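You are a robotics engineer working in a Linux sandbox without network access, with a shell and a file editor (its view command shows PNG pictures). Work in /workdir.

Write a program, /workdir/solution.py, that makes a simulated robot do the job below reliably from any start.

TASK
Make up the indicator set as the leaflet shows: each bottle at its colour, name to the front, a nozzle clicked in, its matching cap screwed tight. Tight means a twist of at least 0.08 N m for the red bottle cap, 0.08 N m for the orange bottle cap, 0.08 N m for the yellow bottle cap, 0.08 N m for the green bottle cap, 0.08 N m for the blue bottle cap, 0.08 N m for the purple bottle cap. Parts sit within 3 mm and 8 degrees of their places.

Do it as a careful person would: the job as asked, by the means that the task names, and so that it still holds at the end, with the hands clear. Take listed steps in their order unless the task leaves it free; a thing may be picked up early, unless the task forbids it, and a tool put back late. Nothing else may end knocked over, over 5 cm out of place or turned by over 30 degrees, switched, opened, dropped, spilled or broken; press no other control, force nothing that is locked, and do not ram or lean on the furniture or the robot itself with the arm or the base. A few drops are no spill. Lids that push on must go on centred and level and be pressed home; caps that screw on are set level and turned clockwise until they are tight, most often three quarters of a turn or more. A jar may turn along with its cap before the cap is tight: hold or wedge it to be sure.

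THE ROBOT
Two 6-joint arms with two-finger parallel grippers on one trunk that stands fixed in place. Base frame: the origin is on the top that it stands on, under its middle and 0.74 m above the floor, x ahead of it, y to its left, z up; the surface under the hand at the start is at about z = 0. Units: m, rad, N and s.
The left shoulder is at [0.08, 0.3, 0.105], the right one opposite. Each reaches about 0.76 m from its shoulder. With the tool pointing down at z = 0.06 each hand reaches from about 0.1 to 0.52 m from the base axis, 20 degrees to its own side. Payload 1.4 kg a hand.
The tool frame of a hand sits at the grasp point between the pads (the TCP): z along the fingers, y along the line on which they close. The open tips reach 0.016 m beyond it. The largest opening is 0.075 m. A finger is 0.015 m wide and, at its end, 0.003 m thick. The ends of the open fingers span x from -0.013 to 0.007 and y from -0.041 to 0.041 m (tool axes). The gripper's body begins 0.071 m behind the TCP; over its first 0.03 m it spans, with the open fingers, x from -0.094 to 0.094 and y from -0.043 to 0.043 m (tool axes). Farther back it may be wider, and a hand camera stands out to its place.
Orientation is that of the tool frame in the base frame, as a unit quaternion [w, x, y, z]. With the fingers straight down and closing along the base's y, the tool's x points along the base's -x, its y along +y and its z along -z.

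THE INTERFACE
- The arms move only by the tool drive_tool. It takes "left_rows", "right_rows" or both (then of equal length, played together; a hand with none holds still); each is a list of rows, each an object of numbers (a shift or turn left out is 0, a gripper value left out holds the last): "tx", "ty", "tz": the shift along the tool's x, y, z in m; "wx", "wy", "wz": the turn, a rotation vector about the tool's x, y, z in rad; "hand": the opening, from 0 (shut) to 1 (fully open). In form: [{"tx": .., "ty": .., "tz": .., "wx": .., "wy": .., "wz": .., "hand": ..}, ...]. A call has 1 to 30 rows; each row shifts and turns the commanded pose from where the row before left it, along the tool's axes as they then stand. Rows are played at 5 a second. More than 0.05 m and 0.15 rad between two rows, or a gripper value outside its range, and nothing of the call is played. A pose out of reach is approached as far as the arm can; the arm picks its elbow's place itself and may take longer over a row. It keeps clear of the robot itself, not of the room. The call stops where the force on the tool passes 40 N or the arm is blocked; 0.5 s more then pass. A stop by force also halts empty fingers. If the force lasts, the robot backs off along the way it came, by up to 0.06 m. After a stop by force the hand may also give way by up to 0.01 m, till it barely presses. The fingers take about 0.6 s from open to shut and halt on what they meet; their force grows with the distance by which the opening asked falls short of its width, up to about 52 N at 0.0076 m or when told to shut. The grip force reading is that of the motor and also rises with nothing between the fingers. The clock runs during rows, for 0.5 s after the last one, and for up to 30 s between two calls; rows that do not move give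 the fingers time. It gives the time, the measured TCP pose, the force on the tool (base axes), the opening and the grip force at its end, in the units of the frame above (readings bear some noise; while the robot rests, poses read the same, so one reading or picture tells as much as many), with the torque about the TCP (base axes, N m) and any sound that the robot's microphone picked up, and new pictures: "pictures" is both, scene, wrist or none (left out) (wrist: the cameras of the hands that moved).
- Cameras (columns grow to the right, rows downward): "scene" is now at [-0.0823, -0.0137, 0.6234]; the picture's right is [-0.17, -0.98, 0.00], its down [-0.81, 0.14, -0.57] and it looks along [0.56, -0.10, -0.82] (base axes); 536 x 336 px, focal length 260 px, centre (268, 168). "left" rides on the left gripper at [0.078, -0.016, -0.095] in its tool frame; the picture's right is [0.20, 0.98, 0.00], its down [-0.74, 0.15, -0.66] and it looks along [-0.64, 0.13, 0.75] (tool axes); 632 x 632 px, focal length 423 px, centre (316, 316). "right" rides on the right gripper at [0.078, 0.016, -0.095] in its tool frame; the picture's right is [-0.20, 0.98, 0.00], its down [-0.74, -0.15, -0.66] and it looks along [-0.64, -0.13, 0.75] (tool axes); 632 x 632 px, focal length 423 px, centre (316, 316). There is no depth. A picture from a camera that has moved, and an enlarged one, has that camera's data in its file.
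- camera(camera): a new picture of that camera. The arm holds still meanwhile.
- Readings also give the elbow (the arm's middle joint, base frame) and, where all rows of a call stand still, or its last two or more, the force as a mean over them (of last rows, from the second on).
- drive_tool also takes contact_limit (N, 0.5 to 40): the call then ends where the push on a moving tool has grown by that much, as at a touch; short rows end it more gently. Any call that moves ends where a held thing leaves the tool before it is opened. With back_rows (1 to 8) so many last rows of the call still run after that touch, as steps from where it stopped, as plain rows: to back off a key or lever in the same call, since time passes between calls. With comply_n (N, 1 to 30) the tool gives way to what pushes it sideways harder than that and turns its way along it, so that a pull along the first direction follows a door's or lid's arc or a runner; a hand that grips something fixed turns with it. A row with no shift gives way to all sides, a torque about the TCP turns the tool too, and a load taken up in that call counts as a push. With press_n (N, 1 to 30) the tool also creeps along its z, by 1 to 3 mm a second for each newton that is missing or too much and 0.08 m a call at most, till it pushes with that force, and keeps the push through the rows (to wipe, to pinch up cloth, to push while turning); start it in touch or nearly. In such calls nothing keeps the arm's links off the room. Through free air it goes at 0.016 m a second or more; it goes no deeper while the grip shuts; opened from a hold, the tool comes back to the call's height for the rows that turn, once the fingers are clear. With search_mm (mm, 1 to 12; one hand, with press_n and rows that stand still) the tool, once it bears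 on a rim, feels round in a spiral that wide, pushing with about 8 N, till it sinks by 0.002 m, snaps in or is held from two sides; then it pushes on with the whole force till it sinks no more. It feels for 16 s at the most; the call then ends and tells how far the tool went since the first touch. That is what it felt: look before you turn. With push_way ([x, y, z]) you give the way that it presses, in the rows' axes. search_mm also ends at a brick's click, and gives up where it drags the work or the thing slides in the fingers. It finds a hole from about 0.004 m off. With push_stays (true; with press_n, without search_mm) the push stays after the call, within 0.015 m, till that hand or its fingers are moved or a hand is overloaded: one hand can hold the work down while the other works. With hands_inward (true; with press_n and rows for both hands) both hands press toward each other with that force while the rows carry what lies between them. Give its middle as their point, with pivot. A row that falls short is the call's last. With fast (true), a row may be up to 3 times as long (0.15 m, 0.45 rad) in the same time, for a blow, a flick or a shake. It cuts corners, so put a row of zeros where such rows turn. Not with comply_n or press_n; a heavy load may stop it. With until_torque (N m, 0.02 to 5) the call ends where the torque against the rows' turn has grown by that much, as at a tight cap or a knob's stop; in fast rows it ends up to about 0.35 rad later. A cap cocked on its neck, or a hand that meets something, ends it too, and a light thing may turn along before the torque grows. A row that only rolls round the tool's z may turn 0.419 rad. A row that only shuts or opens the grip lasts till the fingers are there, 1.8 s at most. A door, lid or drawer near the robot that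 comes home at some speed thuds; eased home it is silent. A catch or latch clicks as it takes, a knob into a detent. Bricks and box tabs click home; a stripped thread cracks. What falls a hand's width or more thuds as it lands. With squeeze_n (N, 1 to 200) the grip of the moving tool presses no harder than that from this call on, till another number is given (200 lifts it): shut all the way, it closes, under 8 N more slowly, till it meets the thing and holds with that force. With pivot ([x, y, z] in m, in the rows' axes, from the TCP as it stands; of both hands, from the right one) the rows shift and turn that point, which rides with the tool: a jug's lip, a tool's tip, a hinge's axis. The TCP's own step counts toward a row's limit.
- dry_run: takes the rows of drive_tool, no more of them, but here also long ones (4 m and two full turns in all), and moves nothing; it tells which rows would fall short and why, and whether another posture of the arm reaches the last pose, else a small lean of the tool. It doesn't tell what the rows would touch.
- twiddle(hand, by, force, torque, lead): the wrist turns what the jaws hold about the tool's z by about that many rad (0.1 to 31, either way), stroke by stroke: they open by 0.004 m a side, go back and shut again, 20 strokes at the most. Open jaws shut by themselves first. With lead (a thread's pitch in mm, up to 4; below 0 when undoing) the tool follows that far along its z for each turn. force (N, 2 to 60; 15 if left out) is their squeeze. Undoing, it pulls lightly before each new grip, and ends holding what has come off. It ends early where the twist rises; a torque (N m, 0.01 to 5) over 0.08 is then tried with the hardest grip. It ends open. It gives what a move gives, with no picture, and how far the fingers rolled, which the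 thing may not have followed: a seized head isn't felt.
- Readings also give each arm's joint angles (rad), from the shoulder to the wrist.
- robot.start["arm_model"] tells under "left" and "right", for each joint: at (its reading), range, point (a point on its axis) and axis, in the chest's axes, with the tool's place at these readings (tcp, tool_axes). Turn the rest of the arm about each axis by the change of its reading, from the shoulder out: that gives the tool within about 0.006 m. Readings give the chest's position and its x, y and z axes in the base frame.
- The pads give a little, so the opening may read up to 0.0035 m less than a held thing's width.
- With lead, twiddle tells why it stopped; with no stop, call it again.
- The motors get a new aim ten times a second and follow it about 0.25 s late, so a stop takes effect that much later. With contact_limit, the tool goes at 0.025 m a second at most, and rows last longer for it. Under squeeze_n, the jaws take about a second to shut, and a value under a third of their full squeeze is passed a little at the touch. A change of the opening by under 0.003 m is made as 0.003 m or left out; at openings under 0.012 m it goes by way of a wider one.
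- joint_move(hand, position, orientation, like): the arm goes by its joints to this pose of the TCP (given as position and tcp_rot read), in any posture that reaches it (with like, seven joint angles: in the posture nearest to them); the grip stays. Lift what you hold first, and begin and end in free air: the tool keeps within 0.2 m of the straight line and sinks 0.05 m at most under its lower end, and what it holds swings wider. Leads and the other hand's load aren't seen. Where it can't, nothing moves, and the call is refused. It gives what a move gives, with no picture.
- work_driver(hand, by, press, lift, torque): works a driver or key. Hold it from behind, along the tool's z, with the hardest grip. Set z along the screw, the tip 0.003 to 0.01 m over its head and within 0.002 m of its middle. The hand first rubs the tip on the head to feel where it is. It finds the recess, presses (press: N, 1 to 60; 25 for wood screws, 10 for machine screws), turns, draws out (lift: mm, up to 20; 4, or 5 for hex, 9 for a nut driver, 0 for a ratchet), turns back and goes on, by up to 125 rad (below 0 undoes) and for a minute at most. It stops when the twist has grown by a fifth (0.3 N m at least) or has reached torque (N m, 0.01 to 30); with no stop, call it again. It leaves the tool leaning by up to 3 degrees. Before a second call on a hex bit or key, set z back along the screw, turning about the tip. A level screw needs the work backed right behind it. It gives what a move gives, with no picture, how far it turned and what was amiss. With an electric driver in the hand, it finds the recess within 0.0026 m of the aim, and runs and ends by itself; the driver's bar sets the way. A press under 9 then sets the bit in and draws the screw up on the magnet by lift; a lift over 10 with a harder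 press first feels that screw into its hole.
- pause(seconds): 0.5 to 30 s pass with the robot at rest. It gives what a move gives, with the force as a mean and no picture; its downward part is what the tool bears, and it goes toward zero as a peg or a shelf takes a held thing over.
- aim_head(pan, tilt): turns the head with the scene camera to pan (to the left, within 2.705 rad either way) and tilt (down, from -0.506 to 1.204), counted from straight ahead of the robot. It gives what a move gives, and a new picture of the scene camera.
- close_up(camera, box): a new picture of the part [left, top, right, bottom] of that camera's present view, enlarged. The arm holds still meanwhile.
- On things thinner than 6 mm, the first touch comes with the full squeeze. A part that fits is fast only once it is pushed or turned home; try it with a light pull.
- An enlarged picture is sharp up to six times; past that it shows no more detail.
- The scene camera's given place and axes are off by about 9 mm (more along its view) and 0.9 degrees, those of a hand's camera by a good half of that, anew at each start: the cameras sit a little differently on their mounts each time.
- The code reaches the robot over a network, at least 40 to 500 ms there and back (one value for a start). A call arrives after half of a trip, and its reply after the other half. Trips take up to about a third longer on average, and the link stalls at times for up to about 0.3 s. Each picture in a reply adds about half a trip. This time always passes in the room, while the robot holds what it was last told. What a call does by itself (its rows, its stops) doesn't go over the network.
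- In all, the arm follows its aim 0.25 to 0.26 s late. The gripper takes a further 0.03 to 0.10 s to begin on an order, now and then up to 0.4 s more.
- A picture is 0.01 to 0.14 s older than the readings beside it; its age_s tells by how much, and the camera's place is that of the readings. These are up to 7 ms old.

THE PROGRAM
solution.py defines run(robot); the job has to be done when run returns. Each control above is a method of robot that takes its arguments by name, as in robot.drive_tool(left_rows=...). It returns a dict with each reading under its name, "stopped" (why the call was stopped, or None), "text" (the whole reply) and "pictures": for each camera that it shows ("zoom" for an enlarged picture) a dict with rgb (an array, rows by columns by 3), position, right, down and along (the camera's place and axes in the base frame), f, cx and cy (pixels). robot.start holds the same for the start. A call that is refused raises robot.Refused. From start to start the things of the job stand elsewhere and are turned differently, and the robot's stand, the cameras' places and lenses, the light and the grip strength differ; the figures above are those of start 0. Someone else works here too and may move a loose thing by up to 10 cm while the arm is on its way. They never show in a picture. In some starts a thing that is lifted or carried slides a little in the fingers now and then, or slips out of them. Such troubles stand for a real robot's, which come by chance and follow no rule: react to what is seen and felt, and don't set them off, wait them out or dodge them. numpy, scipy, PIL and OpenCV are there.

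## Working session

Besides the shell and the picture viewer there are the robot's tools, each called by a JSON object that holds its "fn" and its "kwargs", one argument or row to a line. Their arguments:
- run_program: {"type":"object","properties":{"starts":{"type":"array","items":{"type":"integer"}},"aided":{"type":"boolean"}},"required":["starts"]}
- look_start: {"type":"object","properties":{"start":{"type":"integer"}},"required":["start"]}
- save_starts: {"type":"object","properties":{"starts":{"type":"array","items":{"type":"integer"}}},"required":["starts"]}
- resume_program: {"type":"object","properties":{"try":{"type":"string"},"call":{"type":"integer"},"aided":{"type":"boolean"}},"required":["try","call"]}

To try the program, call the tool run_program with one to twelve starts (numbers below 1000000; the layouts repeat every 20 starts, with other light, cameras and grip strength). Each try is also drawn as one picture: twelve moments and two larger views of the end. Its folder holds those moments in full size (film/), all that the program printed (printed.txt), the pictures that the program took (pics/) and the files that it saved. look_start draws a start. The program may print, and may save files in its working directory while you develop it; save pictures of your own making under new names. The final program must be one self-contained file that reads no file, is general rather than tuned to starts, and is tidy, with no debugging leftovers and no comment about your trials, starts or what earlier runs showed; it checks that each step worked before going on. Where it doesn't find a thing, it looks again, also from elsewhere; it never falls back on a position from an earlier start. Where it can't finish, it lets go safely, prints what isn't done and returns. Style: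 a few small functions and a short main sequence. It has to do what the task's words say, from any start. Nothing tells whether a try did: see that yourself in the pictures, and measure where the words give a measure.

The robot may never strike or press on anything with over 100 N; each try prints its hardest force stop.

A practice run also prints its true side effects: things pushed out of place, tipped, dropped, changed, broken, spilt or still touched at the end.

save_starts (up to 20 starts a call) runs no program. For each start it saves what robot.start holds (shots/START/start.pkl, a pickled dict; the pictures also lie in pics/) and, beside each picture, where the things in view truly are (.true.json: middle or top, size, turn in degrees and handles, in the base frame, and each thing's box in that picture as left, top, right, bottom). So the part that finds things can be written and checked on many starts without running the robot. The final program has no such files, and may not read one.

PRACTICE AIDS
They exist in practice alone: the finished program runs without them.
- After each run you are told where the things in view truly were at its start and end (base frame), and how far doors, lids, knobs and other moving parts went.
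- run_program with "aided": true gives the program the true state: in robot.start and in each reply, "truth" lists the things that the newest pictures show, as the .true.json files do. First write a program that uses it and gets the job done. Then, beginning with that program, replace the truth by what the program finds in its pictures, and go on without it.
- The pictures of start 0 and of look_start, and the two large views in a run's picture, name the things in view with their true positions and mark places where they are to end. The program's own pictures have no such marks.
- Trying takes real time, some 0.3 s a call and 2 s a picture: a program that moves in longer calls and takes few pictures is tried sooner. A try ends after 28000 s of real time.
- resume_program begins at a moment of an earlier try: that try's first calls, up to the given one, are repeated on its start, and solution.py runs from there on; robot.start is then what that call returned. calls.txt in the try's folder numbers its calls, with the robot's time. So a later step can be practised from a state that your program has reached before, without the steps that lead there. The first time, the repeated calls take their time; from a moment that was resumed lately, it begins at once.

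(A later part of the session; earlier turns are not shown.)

```bash
cd /workdir && cat src/c_vision.py src/e_arm.py
```

```text
# ---------------------------------------------------------------- fitting outlines to pictures

def picture_pose(picture):
    T = shift(*picture["position"])
    T[:3, :3] = Rotation.from_matrix(np.array([picture[k] for k in ("right", "down", "along")]).T).as_matrix()
    return T


class View:
    """A picture with the pose of its camera, and a mask of what is open to view in it."""

    def __init__(self, picture, pose):
        self.rgb = np.asarray(picture["rgb"], np.float32)
        self.pose, self.f = pose, picture["f"]
        self.centre = np.array([picture["cx"], picture["cy"]]) - 0.5
        self.open = np.ones(self.rgb.shape[:2], np.float32)
        self.features = {}

    def project(self, points):
        p = (points - at(self.pose)) @ self.pose[:3, :3]
        return p[..., :2] / np.maximum(p[..., 2:], 1e-3) * self.f + self.centre

    def on_level(self, uv, z):
        """Where the rays through the pixels uv meet the height z."""
        ray = np.append((uv - self.centre) / self.f, np.ones(np.shape(uv)[:-1] + (1,)), -1) @ self.pose[:3, :3].T
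        return at(self.pose) + ray * (z - self.pose[2, 3]) / np.minimum(ray[..., 2:], -1e-3)

    def pixels_per_m(self, T):
        return self.f / max((at(T) - at(self.pose)) @ self.pose[:3, 2], 0.02)

    def without(self, bodies, margin=2):
        """This view with convex bodies, each given by its corners, masked out."""
        view = copy.copy(self)
        view.open = self.open.copy()
        for corners in bodies:
            ahead = corners[(corners - at(self.pose)) @ self.pose[:3, 2] > 0.02]
            if len(ahead):
                hull = cv2.convexHull(self.project(ahead).astype(np.int32))
                cv2.fillConvexPoly(view.open, hull, 0)
                cv2.polylines(view.open, [hull], True, 0, 2 * margin)
        return view

    def feature(self, name):
        """An image that is higher by about 1 on a piece with this feature than beside it."""
        if name not in self.features:
            self.features[name] = self.make_feature(name).astype(np.float32)
        return self.features[name]

    def make_feature(self, name):
        if "|" in name:
            return np.maximum(*map(self.feature, name.split("|")))
        smooth = cv2.GaussianBlur(self.rgb, (0, 0), 0.8)
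        if name == "hsv":
            return cv2.cvtColor(smooth, cv2.COLOR_RGB2HSV)
        if name in ("dark", "shaded"):
            return -np.log(smooth.min(2) + 8) / (0.4 if name == "dark" else 0.2)
        hue, saturation, value = np.moveaxis(self.feature("hsv"), -1, 0)
        if name == "light":
            return np.log(np.maximum(smooth.min(2), 40)) / 0.2
        if name == "paper":
            return cv2.morphologyEx(self.feature("light"), cv2.MORPH_CLOSE, np.ones((9, 9)))
        middle, spread = HUES[name.split()[0]]
        match = np.exp(-(((hue - middle + 180) % 360 - 180) / spread) ** 4) * ramp(value * saturation, 8, 18)
        if name == "orange sleeve":  # of the glass's hue, but more vivid
            return match * np.minimum(value * saturation / 40, 3)
        return match * (ramp(saturation, 0.15, 0.35) if name == "amber" else ramp(saturation, 0.25, 0.45))


def sample(image, uv):
    """Bilinear samples of an image at pixels uv (..., 2); zero outside it."""
    flat = np.clip(uv, -99, 9999).reshape(-1, 2).astype(np.float32)
    maps = np.pad(flat, ((0, -len(flat) % 256 + 256), (0, 0))).reshape(-1, 256, 2)
    values = cv2.remap(image, maps, None, cv2.INTER_LINEAR)
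    return values.reshape((-1,) + image.shape[2:])[:len(flat)].reshape(uv.shape[:-1] + image.shape[2:])


@dataclass
class Outline:
    points: np.ndarray  # in the thing's frame
    normals: np.ndarray  # outward, in the picture
    features: np.ndarray
    weights: np.ndarray


def outline(pieces, T, view, count=40):
    """Points along the visible outlines of a thing's pieces at the pose T."""
    eye = at(inv(T) @ view.pose)
    hulls = []
    for piece in pieces:
        if piece.normal is None or unit(eye - piece.corners.mean(0)) @ piece.normal > 0.1:
            uv = view.project(apply(T, piece.corners))
            order = cv2.convexHull(uv.astype(np.float32), returnPoints=False)[:, 0]
            order = np.append(order, order[0])
            step = np.diff(uv[order], axis=0)
            hulls.append((piece, order, uv[order], step, unit(step[:, ::-1] * [1, -1])))
    parts = [(np.zeros((0, 3)), np.zeros((0, 2)), np.zeros(0, object), np.zeros(0))]
    for piece, order, uv, step, normals in hulls:
        length = np.append(0, np.cumsum(np.linalg.norm(step, axis=1)))
        n = int(count * np.clip(np.ptp(piece.corners, axis=0).max() / 0.035, 0.6, 4))
        place = np.interp((np.arange(n) + 0.5) / n * length[-1], length, np.arange(len(length)))
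        i = np.minimum(place.astype(int), len(step) - 1)
        points = piece.corners[order[i]] + np.diff(piece.corners[order], axis=0)[i] * (place - i)[:, None]
        normal, keep = normals[i], np.ones(n, bool)
        features, weights = np.full(n, piece.rim or piece.feature, object), np.full(n, piece.weight)
        beyond = view.project(apply(T, points)) + normal * [[[1]], [[4]]]
        for other, _, other_uv, _, other_normals in hulls:
            if other is piece or other.normal is not None:
                continue
            inside, well_inside = ((beyond[:, :, None] - other_uv[:-1]) * other_normals).sum(3).max(2) < 0
            mine, its = piece.corners[:, 2].mean(), other.corners[:, 2].mean()
            if other.feature == piece.feature or (its - mine) * (eye[2] - (its + mine) / 2) > 0:
                keep &= ~inside
                continue
            keep &= well_inside | ~inside
            plainer = max(piece, other, key=lambda p: p.weight)
            features[inside], weights[inside] = plainer.feature, plainer.weight
            normal[inside] = normals[i][inside] * (1 if plainer is piece else -1)
        parts.append((points[keep], normal[keep], features[keep], weights[keep]))
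    return Outline(*map(np.concatenate, zip(*parts)))


def contrasts(view, line, uv, band):
    """How much more of each outline point's feature lies inside the pixels uv (points, n, 2) than outside,
    and whether both sides are open to view. A shaded thing may be lighter or darker than what is behind it."""
    sides = uv + band * np.array([-1, 1])[:, None, None, None] * line.normals[:, None]
    contrast = np.zeros(uv.shape[:-1], np.float32)
    for name in set(line.features):
        inner, outer = sample(view.feature(name), sides[:, line.features == name])
        contrast[line.features == name] = abs(inner - outer) if name == "shaded" else inner - outer
    return np.clip(contrast, -0.3, 1), (sample(view.open, sides) > 0.99).all(0)


def support(view, line, T, shifts, band):
    """How well the picture shows the outline at T moved by each of the shifts: up to 1."""
    contrast, shown = contrasts(view, line, view.project(apply(T, line.points)[:, None] + shifts), band)
    weight = line.weights[:, None] * shown
    return (contrast * weight).sum(0) / np.maximum(weight.sum(0), 0.6 * line.weights.sum() + 1e-6)


def find_edges(view, line, T, reach):
    """The edge within reach pixels of each outline point: its pixel, and whether it is found or hidden."""
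    uv = view.project(apply(T, line.points))
    steps = np.arange(-reach - 2, reach + 2.1, 0.5)
    track = uv[:, None] + line.normals[:, None] * steps[:, None]
    along = line.normals[:, None, ::-1] * [1, -1]
    colours = sum(sample(view.rgb, track + k * along) for k in (-1, 0, 1)) / 3
    slope = np.linalg.norm(np.gradient(cv2.GaussianBlur(colours, (5, 1), 0), axis=1), axis=2)
    contrast, shown = contrasts(view, line, track, 2)
    contrast = contrast.clip(0) * shown * (abs(steps) <= reach)
    peak = (slope >= np.roll(slope, 1, 1)) & (slope >= np.roll(slope, -1, 1))
    best = (np.sqrt(slope) * peak * contrast / (1 + (steps / reach) ** 2)).argmax(1).clip(1, len(steps) - 2)
    rows = np.arange(len(uv))
    a, b, c = (slope[rows, best + k] for k in (-1, 0, 1))
    offset = steps[best] + 0.5 * np.clip((c - a) / (2 * (2 * b - a - c) + 1e-6), -1, 1)
    hidden = ~shown[:, len(steps) // 2]
    return uv + line.normals * offset[:, None], (contrast[rows, best] > 0.25) & ~hidden, hidden


@dataclass
class Fit:
    pose: np.ndarray
    score: float  # the share of the visible outline that lies on an edge
    shown: float  # the share of the outline that is visible
    information: np.ndarray = None


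def fit(pieces, T, views, freedom, reach=4 * MM, tracer=outline):
    """Refine the pose T on the views' edges. The columns of freedom are its likely twists."""
    x = np.zeros(freedom.shape[1])
    for narrowing in (1, 0.7, 0.45, 0.3, 0.15, 0.1):
        pose, found = T @ twist(freedom @ x), []
        for view in views:
            line = tracer(pieces, pose, view)
            pixels = float(np.clip(np.ceil(reach * narrowing * view.pixels_per_m(pose)), 2, 40))
            if len(line.points):
                found.append((view, line, *find_edges(view, line, pose, pixels), pixels))
        if not found:
            return Fit(T, 0, 0)
        weights = np.concatenate([line.weights * ok for _, line, _, ok, _, _ in found])
        scale = np.concatenate([np.full(len(ok), max(pixels / 4, 0.6)) for _, _, _, ok, _, pixels in found])

        def misses(x):
            moved = T @ twist(freedom @ x)
            return np.concatenate([((view.project(apply(moved, line.points)) - edges) * line.normals).sum(1)
                                   for view, line, edges, *_ in found])

        for _ in range(3):
            miss = misses(x)
            J = np.array([misses(x + 1e-3 * e) - miss for e in np.eye(len(x))]).T / 1e-3
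            w = weights / (1 + (miss / scale) ** 2) ** 2 / (3 * scale) ** 2
            information = J.T @ (J * w[:, None])
            x = x - np.linalg.solve(information + np.eye(len(x)), J.T @ (miss * w) + x)
    everything = np.concatenate([line.weights for _, line, *_ in found])
    visible = everything[~np.concatenate([hidden for *_, hidden, _ in found])].sum()
    score = weights[abs(misses(x)) < max(1.5, 0.6 * MM * views[0].pixels_per_m(pose))].sum() / max(visible, 1)
    return Fit(T @ twist(freedom @ x), score, visible / everything.sum(), information)


def spread(shifts, turns):
    """A freedom with these deviations along (mm) and about (degrees) a thing's own axes."""
    return np.diag(np.r_[np.broadcast_to(shifts, 3) * MM, np.broadcast_to(turns, 3) * DEG])


def spread_in(frame, T, shifts, turns):
    """A freedom for the pose T with deviations along and about the axes of another frame, about its origin."""
    F = inv(T) @ frame
    R = F[:3, :3]
    return np.block([[R, np.cross(at(F), R.T).T], [np.zeros((3, 3)), R]]) @ spread(shifts, turns)


def search(pieces, poses, view, radius, step):
    """The best supported of the poses, each slid over the table within the radius, and its support."""
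    grid = np.arange(-radius, radius + 1e-6, step)
    shifts = np.array([(x, y, 0) for x in grid for y in grid])
    best = (-1, poses[0])
    for T in poses:
        line = outline(pieces, T, view, 20)
        if len(line.points):
            scores = support(view, line, T, shifts, max(1.5, 0.8 * step * view.pixels_per_m(T)))
            if scores.max() > best[0]:
                best = (scores.max(), shift(*shifts[scores.argmax()]) @ T)
    return best[::-1]


def finger_outline(opening, T, view):
    """The long edges that the fingers show to their own hand's camera."""
    points, normals = [], []
    for s, (i, n) in itertools.product((1, -1), [(0, 24), (1, 8), (3, 3), (4, 14), (5, 14)]):
        ends = (FINGER_EDGE[i:i + 2] + Y * opening / 2) * [1, s, 1]
        points.append(np.linspace(*ends, n + 4)[2:-2])
        a, b = view.project(apply(T, ends))
        normals.append(np.tile(unit(b - a)[::-1] * [s, -s], (n, 1)))
    points = np.vstack(points)
    return Outline(points, np.vstack(normals), np.full(len(points), "dark"), np.ones(len(points)))


def nominal_mount(side):
    """The pose of a hand's camera in its tool frame, as built."""
    s = SIDE[side]
    right, along = unit(np.array([0.2027 * s, 0.9792, 0])), unit(np.array([-0.643, 0.1331 * s, 0.7542]))
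    T = shift(0.078, -0.016 * s, -0.0955)
    T[:3, :3] = np.array([right, np.cross(along, right), along]).T
    return T


def fit_mount(side, pictures, opening):
    """Where a hand's camera really sits, from the fingers in its pictures."""
    views = [View(picture, nominal_mount(side)) for picture in pictures]
    line, middle = finger_outline(opening, np.eye(4), views[0]), np.zeros(3)
    for step in (3 * MM, 1.5 * MM, 0.7 * MM):
        shifts = middle + np.array(list(itertools.product(range(-7, 8), repeat=3))) * step
        middle = shifts[sum(support(v, line, np.eye(4), shifts, step * 3000) for v in views).argmax()]
    T = shift(*middle)
    found = fit(opening, T, views, spread_in(nominal_mount(side), T, 5, 0.4), 3 * MM, finger_outline)
    return Fit(inv(found.pose) @ nominal_mount(side), found.score, found.shown)



# ---------------------------------------------------------------- the arms

class Failure(Exception):
    """A step has not worked out."""


class NoWay(Failure):
    """A move is not possible; nothing has moved."""


RANDOM = np.random.default_rng(0)
OPEN = 0.075
PARKED = np.array([0, -0.1, 1.6, 1.45, 0, 0])
CRUISE = BOTTLE_TOP + 0.012
YAW_PLAY = 0.14 * DEG
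# What the readings miss: each joint's zero, the foot's place, the joints' give per m of lever, the wrist's play.
USUAL_ERRORS = np.r_[np.zeros(9), [0.03] * 4, [0.15 * DEG] * 2]
ERROR_SPREAD = np.r_[[2.5 * DEG] * 6, 0.015, 0.015, 0.005, [0.02] * 4, [0.1 * DEG] * 2]


def sag(side, q, errors):
    """How far the arm's weight turns each joint beyond its reading."""
    *links, hand, _ = arm_frames(side, q)
    middle = at(hand @ shift(0.001, 0, 0.06))
    axes = [F[..., :3, 1] for F in links] + [(hand @ turn(2, -q[..., 5]))[..., :3, 0]]
    levers = np.stack([(np.cross(Z, middle - at(F)) * a).sum(-1) for F, a in zip(links + [hand], axes)], -1)
    angles = np.zeros(q.shape)
    angles[..., 1:5] = errors[9:13] * levers
    angles[..., 3:5] += errors[13:] * np.tanh(levers[..., 2:] / 0.003)
    return angles


def true_frames(side, q, errors):
    q = q + errors[:6]
    return [shift(*errors[6:9]) @ F for F in arm_frames(side, q + sag(side, q, errors))]


def grown(balls):
    """The corners of cubes round the balls (n, 4)."""
    return balls[:, None, :3] + balls[:, None, 3:] * box([-1, 1], [-1, 1], [-1, 1]) / MM


class Arm:
    """One arm: where its tool truly is, what it holds, and its moves."""

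    def __init__(self, bench, side):
        self.bench, self.side = bench, side
        self.errors, self.sightings, self.correction = USUAL_ERRORS, [], np.eye(4)
        self.mount = nominal_mount(side)
        self.q, self.play = np.zeros(6), 0.0
        self.load, self.hold = None, None  # the part in the fingers, and its pose in the tool frame
        self.shut = False
        self.shunned = []  # postures in which a step has failed

    def take_readings(self, reply):
        self.reading = shift(*reply[self.side + "_position"])
        self.reading[:3, :3] = Rotation.from_quat(np.roll(reply[self.side + "_tcp_rot"], -1)).as_matrix()
        before, self.q = self.q, inverse(self.side, self.reading)
        self.play = np.clip(self.play + self.q[0] - before[0], -YAW_PLAY, YAW_PLAY)
        self.opening = reply[self.side + "_gripper_width"]
        if self.load:
            self.load.pose = self.tool @ self.hold

    @property
    def joints(self):
        return self.q - self.play * np.eye(6)[0]

    @property
    def tool(self):
        return self.correction @ true_frames(self.side, self.joints, self.errors)[-1]

    @property
    def doubt(self):
        """How far the tool may be from where it is taken to be."""
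        return max(0.045 * 0.6 ** len(self.sightings), 0.003)

    def joints_for(self, T):
        q = inverse(self.side, shift(*-self.errors[6:9]) @ T)
        return q - self.errors[:6] - sag(self.side, q, self.errors)

    def calibrate(self, tool, covariance):
        """Refit the arm's errors, now that the tool is seen to be at this pose."""
        noise = covariance + spread(0.4, 0.2) ** 2
        self.sightings.append((self.joints, tool, np.linalg.cholesky(inv(noise)).T))
        qs, tools, weights = map(np.array, zip(*self.sightings))

        def misses(x):
            model = true_frames(self.side, qs, USUAL_ERRORS + ERROR_SPREAD * x)[-1]
            return np.r_[(weights @ untwist(inv(tools) @ model)[..., None]).ravel(), x]

        x = least_squares(misses, (self.errors - USUAL_ERRORS) / ERROR_SPREAD, loss="soft_l1", f_scale=2).x
        self.errors, self.correction = USUAL_ERRORS + ERROR_SPREAD * x, np.eye(4)
        self.correction = tool @ inv(self.tool)
        if self.load:
            self.load.pose = tool @ self.hold

    def balls(self, q, opening, laden=False):
        *links, _, tool = true_frames(self.side, q, self.errors)
        balls = [balls_at(tool, hand_balls(self.side, opening)), link_balls(*links)]
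        if laden and self.load:
            balls.append(balls_at(tool @ self.hold, np.array(PART_BALLS[self.load.kind]) * MM))
        return np.concatenate(balls, -2)

    def bodies(self):
        """What this arm hides from the other cameras."""
        hand = box([-98, 105], [-55, 55], [-150, -60]), box([-60, 12], [-55, 55], [-60, 18])
        links = grown(link_balls(*true_frames(self.side, self.q, self.errors)[:3]))
        foot = apply(arm_base(self.side), box([-50, 50], [-50, 50], [0, 140]))
        return [apply(self.tool, part) for part in hand] + [np.vstack([foot, links[0]]), *links]

    def drive(self, poses, opening=None, **options):
        """Play the rows that take the tool, as it is read, through the poses."""
        poses = np.concatenate([[self.reading], poses])
        steps = untwist(inv(poses[:-1]) @ poses[1:]).round(6).tolist()
        rows = [dict(zip(("tx", "ty", "tz", "wx", "wy", "wz"), step)) for step in steps]
        if opening is not None and not self.load:
            rows[0]["hand"], self.shut = min(opening / OPEN, 1), opening == 0
        reply = self.bench.call("drive_tool", **{self.side + "_rows": rows}, **options)
        if self.load and self.opening < 2 * MM:
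            part, self.load = self.load, None
            part.lose()
            raise Failure(f"the {part} has slipped out of the fingers")
        if "robot's body" in reply["text"] and "until_torque" not in options:
            raise Failure(f"the {self.side} arm has come too near to the robot's body")
        return reply

    def rest(self, rows=1, **options):
        return self.drive([self.reading] * rows, **options)

    def swing(self, goal, opening=None):
        """Move the joints evenly to the goal."""
        rows = np.inf
        while rows > 30:
            path = forward(self.side, np.linspace(self.q, goal, 21))
            steps = np.linalg.norm(untwist(inv(path[:-1]) @ path[1:]).reshape(-1, 2, 3), axis=2)
            rows = int(20 * (steps / [0.04, 0.14]).max()) + 1
            reply = self.drive(forward(self.side, np.linspace(self.q, goal, rows + 1)[1:31]), opening)
            if reply["stopped"]:
                raise Failure(f"the {self.side} arm was stopped on its way: {reply['stopped']}")

    def reading_for(self, T):
        q = self.q + self.joints_for(T) - self.joints_for(self.tool)
        if joint_room(q) < -0.02:
            raise NoWay(f"the {self.side} arm cannot reach that far")
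        return forward(self.side, q)

    def slide(self, T, speed=0.1, **options):
        """Move the tool straight to the true pose T."""
        d = untwist(inv(self.reading) @ self.reading_for(T))
        rows = min(int(max(np.linalg.norm(d[:3]) / (0.2 * speed), np.linalg.norm(d[3:]) / 0.1)) + 1, 30)
        return self.drive([self.reading @ twist(d * (k + 1) / rows) for k in range(rows)], **options)

    def settle(self, T, tolerance):
        """Bring the tool to T against the joints' friction."""
        for _ in range(6):
            miss = untwist(inv(self.tool) @ T)
            off = (at(T) - at(self.tool)) * [1, 1, 0.6]
            if np.linalg.norm(off) < tolerance and np.linalg.norm(miss[3:]) < 1.2 * DEG:
                return
            self.slide(self.tool @ twist(0.85 * miss))

    def pressing(self, force):
        """The options of a call that pushes straight down with this force."""
        way = unit(at(inv(self.reading) @ self.reading_for(shift(z=-0.005) @ self.tool)))
        return dict(press_n=force, push_way=way.round(4).tolist())

    def gaps(self, q, opening, obstacles, enough=0.05, laden=False):
        """For each posture, the least gap to the obstacles, and between the hand and its own upper arm."""
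        shoulder, *_, tool = arm_frames(self.side, q)
        hand = balls_at(inv(shoulder) @ tool, hand_balls(self.side, opening + 0.024))
        own = np.minimum(np.linalg.norm(np.minimum(hand[..., :3], [1, 1, 0]), axis=-1) - 0.02,
                         np.linalg.norm(hand[..., :3], axis=-1) - 0.034) - hand[..., 3]
        return np.minimum(clearance(self.balls(q, opening, laden), obstacles, enough), own.min(-1))

    def is_clear(self, route, opening, obstacles, margin):
        """Whether a route of postures keeps its distance, and stays above bottle height away from its ends."""
        path = np.vstack([np.linspace(a, b, int(abs(b - a).max() / 0.04) + 2) for a, b in zip(route, route[1:])])
        balls = self.balls(path, opening, laden=True)
        lowest, place = (balls[..., 2] - balls[..., 3]).min(1), balls[:, 0, :2]
        floor = np.min([lowest[i] - 0.008 + 0.7 * np.linalg.norm(place - place[i], axis=1) for i in (0, -1)], 0)
        if (lowest < np.minimum(floor, CRUISE)).any():
            return False
        gaps = self.gaps(path, opening, obstacles, laden=True)
        return gaps.min() > min(margin, gaps[0] - MM, gaps[-1] - MM)

    def routes(self, goal, count=500):
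        """Routes to the goal by way of higher postures, the shortest first."""
        ends = np.array([self.q, goal])
        high = np.where([1, 0, 0, 0, 0, 1], ends, PARKED + [0, 0, -0.25, 0, 0, 0])
        high = high + (high[::-1] - high) * RANDOM.uniform(0, 1, (count, 2, 6)) ** 3
        vias = ends + (high - ends) * RANDOM.uniform(0, 1, (count, 2, 1)) ** 1.5
        vias = np.clip(vias + RANDOM.normal(0, 0.05, vias.shape), JOINT_LOW + 0.05, JOINT_HIGH - 0.05)
        routes = [ends] + [np.insert(ends, 1, via if k % 3 == 2 else via[k % 3], 0) for k, via in enumerate(vias)]
        return sorted(routes, key=lambda r: np.linalg.norm(np.diff(r, axis=0), axis=1).sum() + 0.3 * len(r))

    def travel(self, goal, opening=None):
        """Go to the posture goal through free air, once the other arm is parked."""
        for other in self.bench.arms:
            if other is not self and goal is not PARKED:
                other.park()
        obstacles, width = self.bench.obstacles(self), max(self.opening, opening or 0)
        for route in self.routes(goal):
            if self.is_clear(route, width, obstacles, 0.01 + self.doubt):
                self.correction = np.eye(4)
                for posture in route[1:]:
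                    self.swing(posture, opening)
                return
        raise NoWay(f"there is no clear way for the {self.side} arm")

    def park(self):
        if abs(self.q - PARKED).max() > 0.1:
            self.travel(PARKED)

    def effort(self, tools, opening, obstacles, margin):
        """How awkward each of the tool poses is; infinite out of reach or within the margin of anything."""
        cost = np.full(tools.shape[:-2], np.inf)
        slant = np.pi - lean(tools)
        possible = (slant < 63 * DEG) & (abs(tools[..., 2, 1]) < 0.12)
        q = self.joints_for(tools[possible])
        room, gaps = joint_room(q), np.zeros(len(q))
        reserve = min(margin, 0.008)
        reached = (room > 0.02 + 6 * reserve) & (q[:, 2] > JOINT_LOW[2] + 35 * reserve)
        gaps[reached] = self.gaps(q[reached], opening, obstacles, margin + 0.012)
        terms = slant[possible] * (0.7 + slant[possible]) + 3 * np.maximum(0.2 - room, 0) + 0.1 * abs(q[:, 5]) \
            + 0.4 * q[:, 1] + 3 * np.maximum(0.9 - q[:, 2], 0) + 60 * (margin + 0.012 - gaps) \
            + sum(ramp(-np.linalg.norm(q - posture, axis=1), -0.6, -0.3) for posture in self.shunned)
        cost[possible] = np.where(gaps > margin, terms, np.inf)
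        return cost

    def look(self):
        """A view from this hand's camera; where it shows the rack, the arm is calibrated on it."""
        picture = self.rest(pictures="wrist")["pictures"][self.side]
        hidden = [apply(self.tool, piece.corners) for piece in finger_pieces(self.opening)]
        hidden.append(apply(self.tool, box([-100, 16], [-55, 55], [-100, -63])))
        hidden += [body for arm in self.bench.arms if arm is not self for body in arm.bodies()]
        view = View(picture, self.tool @ self.mount).without(hidden, 4)
        self.bench.sight_rack(self, view)
        view.pose = self.tool @ self.mount
        return view

    def viewpoints(self, point, distances=(0.22, 0.26, 0.3)):
        """Tool poses from which the camera sees the point past the fingers, with their costs."""
        bearing, slant, distance = np.reshape(np.meshgrid(np.arange(24) * 15 * DEG, np.arange(-1, 4) * 10 * DEG,
                                                          distances), (3, -1))
        aimed = at(self.mount) + distance[:, None] * [-np.sin(28 * DEG), 0, np.cos(28 * DEG)]
        tools = shift(*point) @ turn(2, bearing) @ turn(1, -slant) @ DOWN @ shift(*-aimed.T)
        cost = self.effort(tools, OPEN, self.bench.obstacles(self), 0.012 + self.doubt)
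        return tools, np.where(at(tools)[:, 2] > CRUISE + 0.025 + self.doubt, cost, np.inf)
```

```bash
cd /workdir && cat src/f_bench.py src/g_look.py
```

```text
# ---------------------------------------------------------------- the bench and the things on it

@dataclass(eq=False)
class Thing:
    kind: str
    colour: str = None
    pose: np.ndarray = None  # None while its place is not known
    last_seen: np.ndarray = None
    sharpness: float = 0.0  # pixels per m in the picture that gave the pose
    placed: bool = False  # at its place in the set
    done: bool = False  # and there for good: clicked in or screwed tight
    tries: int = 0
    searched: bool = False  # looked for everywhere in vain
    faces: np.ndarray = field(default_factory=lambda: np.zeros(4))  # the evidence for a bottle's name on each

    def __str__(self):
        return " ".join(filter(None, (self.colour, self.kind)))

    def lose(self):
        if self.pose is not None:
            self.last_seen, self.pose = at(self.pose) * [1, 1, 0], None
        self.placed = self.done = False

    def pieces(self, sunk=False):
        return shape(self.kind, self.colour)[sunk and self.kind in ("bottle", "nozzle"):]

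    def bodies(self):
        if self.kind == "rack":
            return [apply(self.pose, box([-50, 28], [-198, 198], [0, 22]))]
        return [apply(self.pose, piece.corners) for piece in self.pieces()]

    def middle(self, pose=None):
        return at((self.pose if pose is None else pose) @ shift(z=HEIGHT.get(self.kind, 0) / 2))


def standing(T):
    return lean(T) < 45 * DEG


def is_sunk(T):
    """Whether a part at T stands in a hole."""
    return bool(standing(T) and T[2, 3] > 2 * MM)


def lying(kind, x, y, bearing):
    """The pose of a part on its side, with its middle over (x, y)."""
    return shift(x, y, WIDTH[kind] / 2) @ turn(2, bearing) @ turn(1, np.pi / 2) @ shift(z=-HEIGHT[kind] / 2)


def attitudes(kind, x, y):
    """The poses in which a thing may rest round a point of the table."""
    bearings = np.arange(0, 360, {"block": 4, "bottle": 15}.get(kind, 20)) * DEG
    upright = shift(x, y) @ turn(2, bearings[:{"block": 45, "bottle": 6}.get(kind, 1)])
    return list(upright) + (list(lying(kind, x, y, bearings)) if kind in WIDTH else [])


def blobs(view, thing):
    """The points of the table over which the view shows a patch of the thing's colour."""
    if thing.kind == "nozzle":
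        size = int(0.03 * view.f / view.pose[2, 3]) | 1
        mask = cv2.morphologyEx(view.feature("light"), cv2.MORPH_TOPHAT, np.ones((size, size))) > 1
    else:
        mask = view.feature(max(thing.pieces(), key=lambda piece: piece.weight).feature) > 0.5
    mask = cv2.morphologyEx((mask * view.open).astype(np.uint8), cv2.MORPH_OPEN, np.ones((3, 3)))
    _, _, stats, centres = cv2.connectedComponentsWithStats(mask)
    points = view.on_level(centres[1:], min(HEIGHT.get(thing.kind, 0.03) / 2, 0.035))
    areas = stats[1:, 4] * (np.linalg.norm(points - at(view.pose), axis=1) / view.f) ** 2
    least = {"block": 2000, "nozzle": 60}.get(thing.kind, 150) * MM ** 2
    return [points[i] for i in np.argsort(-areas) if areas[i] > least]


def on_faces(view, T, heights):
    """For each face of a bottle at T, the pixels at these heights (mm) that the view shows well."""
    for F in T @ turn(2, np.arange(4) * np.pi / 2):
        points = apply(F, box([-16], np.linspace(-9, 9, 7), heights))
        facing = unit(at(view.pose) - points.mean(0)) @ -F[:3, 0]
        uv = view.project(points)
        yield uv[(sample(view.open, uv) > 0.99) & (facing > max(0.2, 300 / view.pixels_per_m(F)))]


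def read_faces(view, T):
    """For each face of a bottle at T: above 0 where the view shows the name on it, below where it shows none."""
    pale = [sample(view.feature("hsv"), uv)[:, 1] < 0.33 for uv in on_faces(view, T, np.linspace(28, 43, 6))]
    return np.array([np.clip((p.mean() - 0.35) / 0.3, -1, 1) * len(p) / 42 if len(p) > 20 else 0 for p in pale])


def wears(view, T, colour):
    """Whether a bottle at T shows a sleeve of this colour."""
    uv = np.vstack(list(on_faces(view, T, [21, 23, 30, 36, 42, 48])))
    vivid = sample(view.feature("hsv"), uv)[:, 1] > 0.33
    return vivid.sum() > 4 and sample(view.feature(colour), uv[vivid]).mean() > 0.5


class Bench:
    """The robot, and what is known of the things before it."""

    def __init__(self, robot):
        self.robot = robot
        self.arms = [Arm(self, side) for side in SIDE]
        for arm in self.arms:
            arm.take_readings(robot.start)
        self.rack, self.leaflet, self.block = Thing("rack", done=True), Thing("leaflet"), Thing("block")
        self.bottles = [Thing("bottle", colour) for colour in COLOURS]
        self.caps = [Thing("cap", colour) for colour in COLOURS]
        self.nozzles = [Thing("nozzle") for _ in COLOURS]
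        self.parts = self.bottles + self.caps + self.nozzles
        self.things = [self.rack, self.leaflet, self.block] + self.parts
        self.overview, self.head_correction = robot.start["pictures"]["scene"], np.eye(4)
        self.clicks = 0

    def call(self, control, **arguments):
        try:
            reply = getattr(self.robot, control)(**arguments)
        except self.robot.Refused as refusal:
            raise Failure(f"the robot refused a call: {refusal}") from refusal
        if "left_position" in reply:
            for arm in self.arms:
                arm.take_readings(reply)
        self.clicks += any(sound in str(reply.get("heard")) for sound in ("snap", "click"))
        return reply

    def loose(self):
        held = [arm.load for arm in self.arms]
        return [thing for thing in [self.block] + self.parts if not thing.placed and thing not in held]

    def obstacles(self, arm, besides=None):
        held = [other.load for other in self.arms]
        return [(t.kind, t.pose) for t in self.things if t.pose is not None and t is not besides and t not in held] \
            + [("pole", np.eye(4))] + [("arm foot", arm_base(side)) for side in SIDE] \
            + [("parked arm", arm_base(other.side)) for other in self.arms if arm not in (other, None)]

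    def place(self, kind, i):
        """Where a part is to end, at the rack's i-th colour."""
        return self.rack.pose @ shift(0, (2.5 - i) * SOCKET_PITCH, SOCKET_FLOOR + SEAT[kind])

    def holes(self):
        if self.block.pose is None:
            return []
        return list(self.block.pose @ shift(0, (2.5 - np.arange(6)) * HOLE_PITCH, BLOCK_TOP - STEM))

    def on_bench(self, point):
        x, y, _ = at(inv(self.rack.pose) @ shift(*point))
        return point[0] > 0.03 and x < 0.45 and abs(y) < 0.6

    def head_view(self, picture):
        view = View(picture, picture_pose(picture) @ self.head_correction)
        return view.without([body for arm in self.arms for body in arm.bodies()])

    def view_of(self, thing, T, view):
        """The view without what stands before this thing at T."""
        eye, middle = at(view.pose), thing.middle(T)
        far = np.linalg.norm(middle - eye) - 0.006 if thing.kind in WIDTH else np.inf
        before = [part for part in self.parts if part.pose is not None and np.linalg.norm(part.middle() - eye) < far]
        ahead = np.array([[[*middle[:2], 0, 0]], [[*(middle + 5 * MM * unit(eye - middle))[:2], 0, 0]]])
        for slab in (self.rack, self.block):
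            if slab.pose is not None and T[2, 3] < 0.02:
                gaps = clearance(ahead, [(slab.kind, slab.pose)], 0.1, table=False)
                before += [slab] * int(0 < gaps[1] < gaps[0])
        return view.without([body for other in before if other is not thing for body in other.bodies()])

    def sight_rack(self, arm, view):
        """Calibrate an arm on the rack, if its camera's view shows enough of it."""
        pieces, T, doubt, tool = self.rack.pieces(), self.rack.pose, arm.doubt, arm.tool
        view = self.view_of(self.rack, T, view)
        tags = view.project(apply(T, np.array([piece.corners.mean(0) for piece in pieces[:6]])))
        if sample(view.open, tags).sum() < 1.5 or view.pixels_per_m(T) < 900:
            return
        shifts, turns = doubt / MM / 2, doubt / MM / 8
        if doubt > 0.004:
            poses = [T @ turn(2, a * turns * DEG) @ shift(z=z * doubt) for a in np.linspace(-1.5, 1.5, 7)
                     for z in (-0.4, 0, 0.4)]
            T, _ = search(pieces[:6], poses, view, doubt * 1.3, 0.004)
            T = fit(pieces[:6], T, [view], spread_in(tool, T, 8, 4), 8 * MM).pose
            shifts, turns = 8, 4
        found = fit(pieces, T, [view], spread_in(tool, T, shifts, turns), 3 * MM)
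        if found.score > 0.55 and found.shown > 0.12:
            S = spread(shifts, turns)
            arm.calibrate(self.rack.pose @ inv(found.pose) @ tool, S @ inv(found.information + np.eye(6)) @ S)

    def trace(self, thing, view, poses, radius):
        """Fit a thing that rests in one of the poses, within the radius."""
        view, pieces = self.view_of(thing, poses[0], view), thing.pieces(is_sunk(poses[0]))
        step = np.clip(radius / 5, 1.5 * MM, 3 * MM if thing.kind == "nozzle" else 5 * MM)
        fits = []
        for group in ([T for T in poses if standing(T)], [T for T in poses if not standing(T)]):
            if group:
                T, _ = search(pieces, group, view, radius, step)
                freedom = spread_in(shift(*thing.middle(T)), T, [5, 5, 0], [0, 0, 12])
                fits.append(fit(pieces, T, [view], freedom, 1.5 * step))
        return max(fits, key=lambda found: found.score)

    def note(self, thing, view, found):
        """Take over a fitted pose, unless a much sharper picture has given nearly the same."""
        sharpness = view.pixels_per_m(found.pose) * found.shown
        moved = np.inf if thing.pose is None else apart(thing.pose, found.pose)
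        if moved > 0.02:
            thing.faces = np.zeros(4)
        if moved > 0.008 or sharpness > 0.7 * thing.sharpness:
            thing.pose, thing.sharpness = found.pose, sharpness
        if thing.kind == "bottle":
            faces = 0.7 * thing.faces + read_faces(self.view_of(thing, found.pose, view), found.pose)
            k = faces.argmax()
            thing.pose, thing.faces = thing.pose @ turn(2, k * np.pi / 2), np.roll(faces, -k)
        for other in self.loose():
            if other.pose is not None and other is not thing and self.block not in (thing, other) \
                    and np.linalg.norm((other.middle() - thing.middle())[:2]) < WIDTH[thing.kind] * 0.75:
                other.lose()

    def confirm(self, thing, view):
        """Whether the view shows the thing at its place. One that plainly is not there is lost."""
        if thing.pose is None or view.pixels_per_m(thing.pose) < 800 \
                or not sample(view.open, view.project(np.vstack(thing.bodies() + [thing.middle()]))).any():
            return False
        found = self.trace(thing, view, [thing.pose], 0.012)
        if found.score > 0.6 and found.shown > 0.4:
            self.note(thing, view, found)
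            return True
        if found.score < 0.35 and found.shown > 0.8 and view.pixels_per_m(thing.pose) > 0.6 * thing.sharpness:
            thing.lose()
        return False

    def detect(self, thing, view):
        """Look for a thing wherever the view shows nothing known that is as large as it."""
        known = [t for t in self.things if t is not thing and t.pose is not None
                 and (t.placed or WIDTH.get(t.kind, 1) >= WIDTH.get(thing.kind, 1))]
        spots = blobs(view.without([body for t in known for body in t.bodies()], 5), thing)
        radius = {"block": 0.05, "bottle": 0.024}.get(thing.kind, 0.012)
        places = [(attitudes(thing.kind, *spot[:2]), radius) for spot in spots if self.on_bench(spot)
                  and (thing.pose is None or np.linalg.norm(spot - thing.middle()) < 0.15)][:4]
        holes = {"nozzle": self.holes(), "bottle": [self.place("bottle", i) for i in range(6)]}.get(thing.kind, [])
        places[:0] = [([T], 0.004) for T in holes if all(apart(T, t.pose) > 0.012 for t in known)]
        for poses, radius in places:
            if view.pixels_per_m(poses[0]) > 800:
                found = self.trace(thing, view, poses, radius)
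                if thing is self.block:  # its long edges leave it free to slide
                    found = self.trace(thing, view, found.pose @ shift(y=np.arange(-0.12, 0.121, 0.008)), 0.005)
                if found.score > (0.8 if thing.kind == "cap" else 0.68) and found.shown > 0.45 \
                        and found.score * found.shown > 0.42 \
                        and (thing.kind != "bottle" or wears(view, found.pose, thing.colour)):
                    thing.lose()
                    self.note(thing, view, found)
                    return True
        return False

    def observe(self, view):
        """Bring the loose things' places up to date. Gives those that the view shows."""
        seen = [thing for thing in self.loose() if self.confirm(thing, view)]
        for thing in self.loose():
            if thing not in seen and (thing.pose is None or thing.kind != "nozzle"):
                if self.detect(thing, view):
                    seen.append(thing)
                elif thing.kind == "nozzle":
                    break
        return [thing for thing in seen if thing.pose is not None]


# ---------------------------------------------------------------- looking round

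def look_from(arm, tools, costs):
    """Look from the cheapest of the tool poses that the arm can get to."""
    for i in np.argsort(costs)[:4]:
        if np.isfinite(costs[i]):
            with suppress(NoWay):
                arm.travel(arm.joints_for(tools[i]), OPEN)
                return arm.look()
    raise NoWay(f"the {arm.side} arm finds no place to look from")


def look_at(bench, point, liking=lambda eyes: RANDOM.uniform(0, 0.6, len(eyes))):
    """Look at a point with the better placed hand; liking rates the ways from the point to the camera."""
    offers = []
    for arm in bench.arms:
        tools, costs = arm.viewpoints(point)
        eyes = at(tools @ arm.mount) - point
        way = np.linalg.norm(arm.joints_for(tools) - arm.q, axis=1)
        costs = costs + 3 * np.linalg.norm(eyes, axis=1) + 0.2 * np.nan_to_num(way) - liking(unit(eyes))
        offers.append((arm, tools, costs + RANDOM.uniform(0, 0.1, len(costs))))
    return look_from(*min(offers, key=lambda offer: offer[2].min()))


def zoom_on(bench, corners):
    """An enlarged view of the scene camera that takes in the corners; None if they are out of its picture."""
    for arm in bench.arms:
        arm.park()
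    size = np.array(bench.overview["rgb"].shape[1::-1])
    uv = View(bench.overview, picture_pose(bench.overview) @ bench.head_correction).project(corners)
    low, high = np.clip(uv.min(0), 0, size).astype(int), np.clip(uv.max(0), 0, size).astype(int)
    if (high - low).min() > 20:
        reply = bench.call("close_up", camera="scene", box=[*low.tolist(), *high.tolist()])
        return bench.head_view(reply["pictures"]["zoom"])


def views_of_bench(bench, likely_place):
    """Views over the whole bench, nearest to the likely place first: from the head, then twice from the hands."""
    def nearest_first(xs, ys):
        spots = [at(bench.rack.pose @ shift(x, y)) for x in xs for y in ys]
        while spots:
            yield spots.pop(np.argmin([np.linalg.norm(spot - likely_place()) for spot in spots]))

    for spot in nearest_first((-0.08, 0.13), (-0.3, 0, 0.3)):
        view = zoom_on(bench, spot + box([-130, 130], [-175, 175], [0, 60]))
        if view:
            yield view
    for _ in range(2):
        for spot in nearest_first((-0.1, 0.04, 0.18), np.arange(-0.45, 0.46, 0.15)):
            with suppress(NoWay):
                yield look_at(bench, spot)


def survey(bench, kinds):
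    """Look round until the places of the loose things of these kinds are known, or there is nowhere left to look."""
    def missing():
        return [thing for thing in bench.loose() if thing.kind in kinds and thing.pose is None and not thing.searched]

    def likely_place():
        thing = missing()[0]
        side = {"bottle": 0.35, "cap": -0.4}.get(thing.kind, 0)
        return at(bench.rack.pose @ shift(0.05, side)) if thing.last_seen is None else thing.last_seen

    for _ in range(2):
        if missing() and missing()[0].last_seen is not None:
            with suppress(NoWay):
                bench.observe(look_at(bench, likely_place()))
    views = views_of_bench(bench, likely_place)
    while missing() and (view := next(views, None)):
        bench.observe(view)
    for thing in missing():
        thing.searched = True


def find_rack(bench):
    """Find the rack with the scene camera, turning the head if need be, and correct that camera's pose on it."""
    pieces = bench.rack.pieces()
    for pan in (0, 0.35, -0.35, None):
        view = View(bench.overview, picture_pose(bench.overview))
        T, _ = search(pieces[:6], [shift(0.25, -0.05) @ turn(2, a * DEG) for a in range(-8, 9, 4)], view, 0.22, 0.007)
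        T = fit(pieces[:6], T, [view], spread([10, 10, 0], [0, 0, 3]), 10 * MM).pose
        found = fit(pieces, T, [view], spread_in(view.pose, T, 6, 0.6), 4 * MM)
        if found.score > 0.6:
            bench.rack.pose, bench.head_correction = T, inv(view.pose) @ T @ inv(found.pose) @ view.pose
            return
        if pan is not None:
            bench.overview = bench.call("aim_head", pan=pan, tilt=0.95)["pictures"]["scene"]
    raise Failure("the rack is not to be seen")


def find_leaflet(bench):
    view, pieces = bench.head_view(bench.overview), bench.leaflet.pieces()
    poses = [bench.rack.pose @ shift(0.2, y) @ turn(2, a * DEG) @ LEAFLET_LEAN
             for a in range(-20, 21, 4) for y in (-0.1, 0.1)]
    T, _ = search(pieces, poses, view, 0.13, 0.008)
    bench.leaflet.pose = fit(pieces, T, [view], spread_in(shift(*at(T)), T, [10, 10, 2], [0, 0.3, 3]), 10 * MM).pose


def find_mount(arm):
    """Raise an arm to its parked posture, and learn where its camera sits from the fingers in its pictures."""
    pictures = [arm.bench.robot.start["pictures"][arm.side]]
    arm.swing(np.minimum(arm.q + [0, -0.1, 0, 0.1, 0, 0], JOINT_HIGH - 0.05))
    for roll in (0, 0.8, -0.8):
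        arm.swing(PARKED + [0, 0, 0, 0, 0, roll], OPEN)
        pictures.append(arm.rest(pictures="wrist")["pictures"][arm.side])
        found = fit_mount(arm.side, pictures[-2:], arm.opening)
        if found.score > 0.6:
            arm.mount = found.pose
            return
    raise Failure(f"the {arm.side} hand's camera does not see its fingers")


def calibrate(bench, arm):
    """Learn what an arm's readings miss, from views of the rack."""
    near = min((at(bench.place("bottle", i)) for i in range(1, 5)), key=lambda p: abs(p[1] - 0.08 * SIDE[arm.side]))
    for roll, slant, along in [(0, 10, 0), (50, 0, 0), (95, 15, 0), (10, 30, 0.1), (-50, 0, 0), (-95, 15, 0.03),
                               (-20, 0, 0.05), (30, 20, 0), (0, 0, 0), (-40, 20, 0), (70, 10, 0.05)]:
        tools, costs = arm.viewpoints(near - [0.02, along * SIDE[arm.side], -0.02])
        off = abs(arm.joints_for(tools)[:, 5] - roll * DEG) + abs(np.pi - lean(tools) - slant * DEG)
        with suppress(NoWay):
            look_from(arm, tools, 0.3 * costs + np.nan_to_num(off))
        if len(arm.sightings) >= 7:
            break
    if len(arm.sightings) < 4:
        raise Failure(f"the {arm.side} hand's camera does not see the rack well enough")


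def get_ready(bench):
    find_rack(bench)
    find_leaflet(bench)
    for arm in bench.arms:
        find_mount(arm)
    for view in itertools.islice(views_of_bench(bench, lambda: at(bench.rack.pose)), 6):
        bench.observe(view)
    for arm in bench.arms[::-1]:
        calibrate(bench, arm)
```

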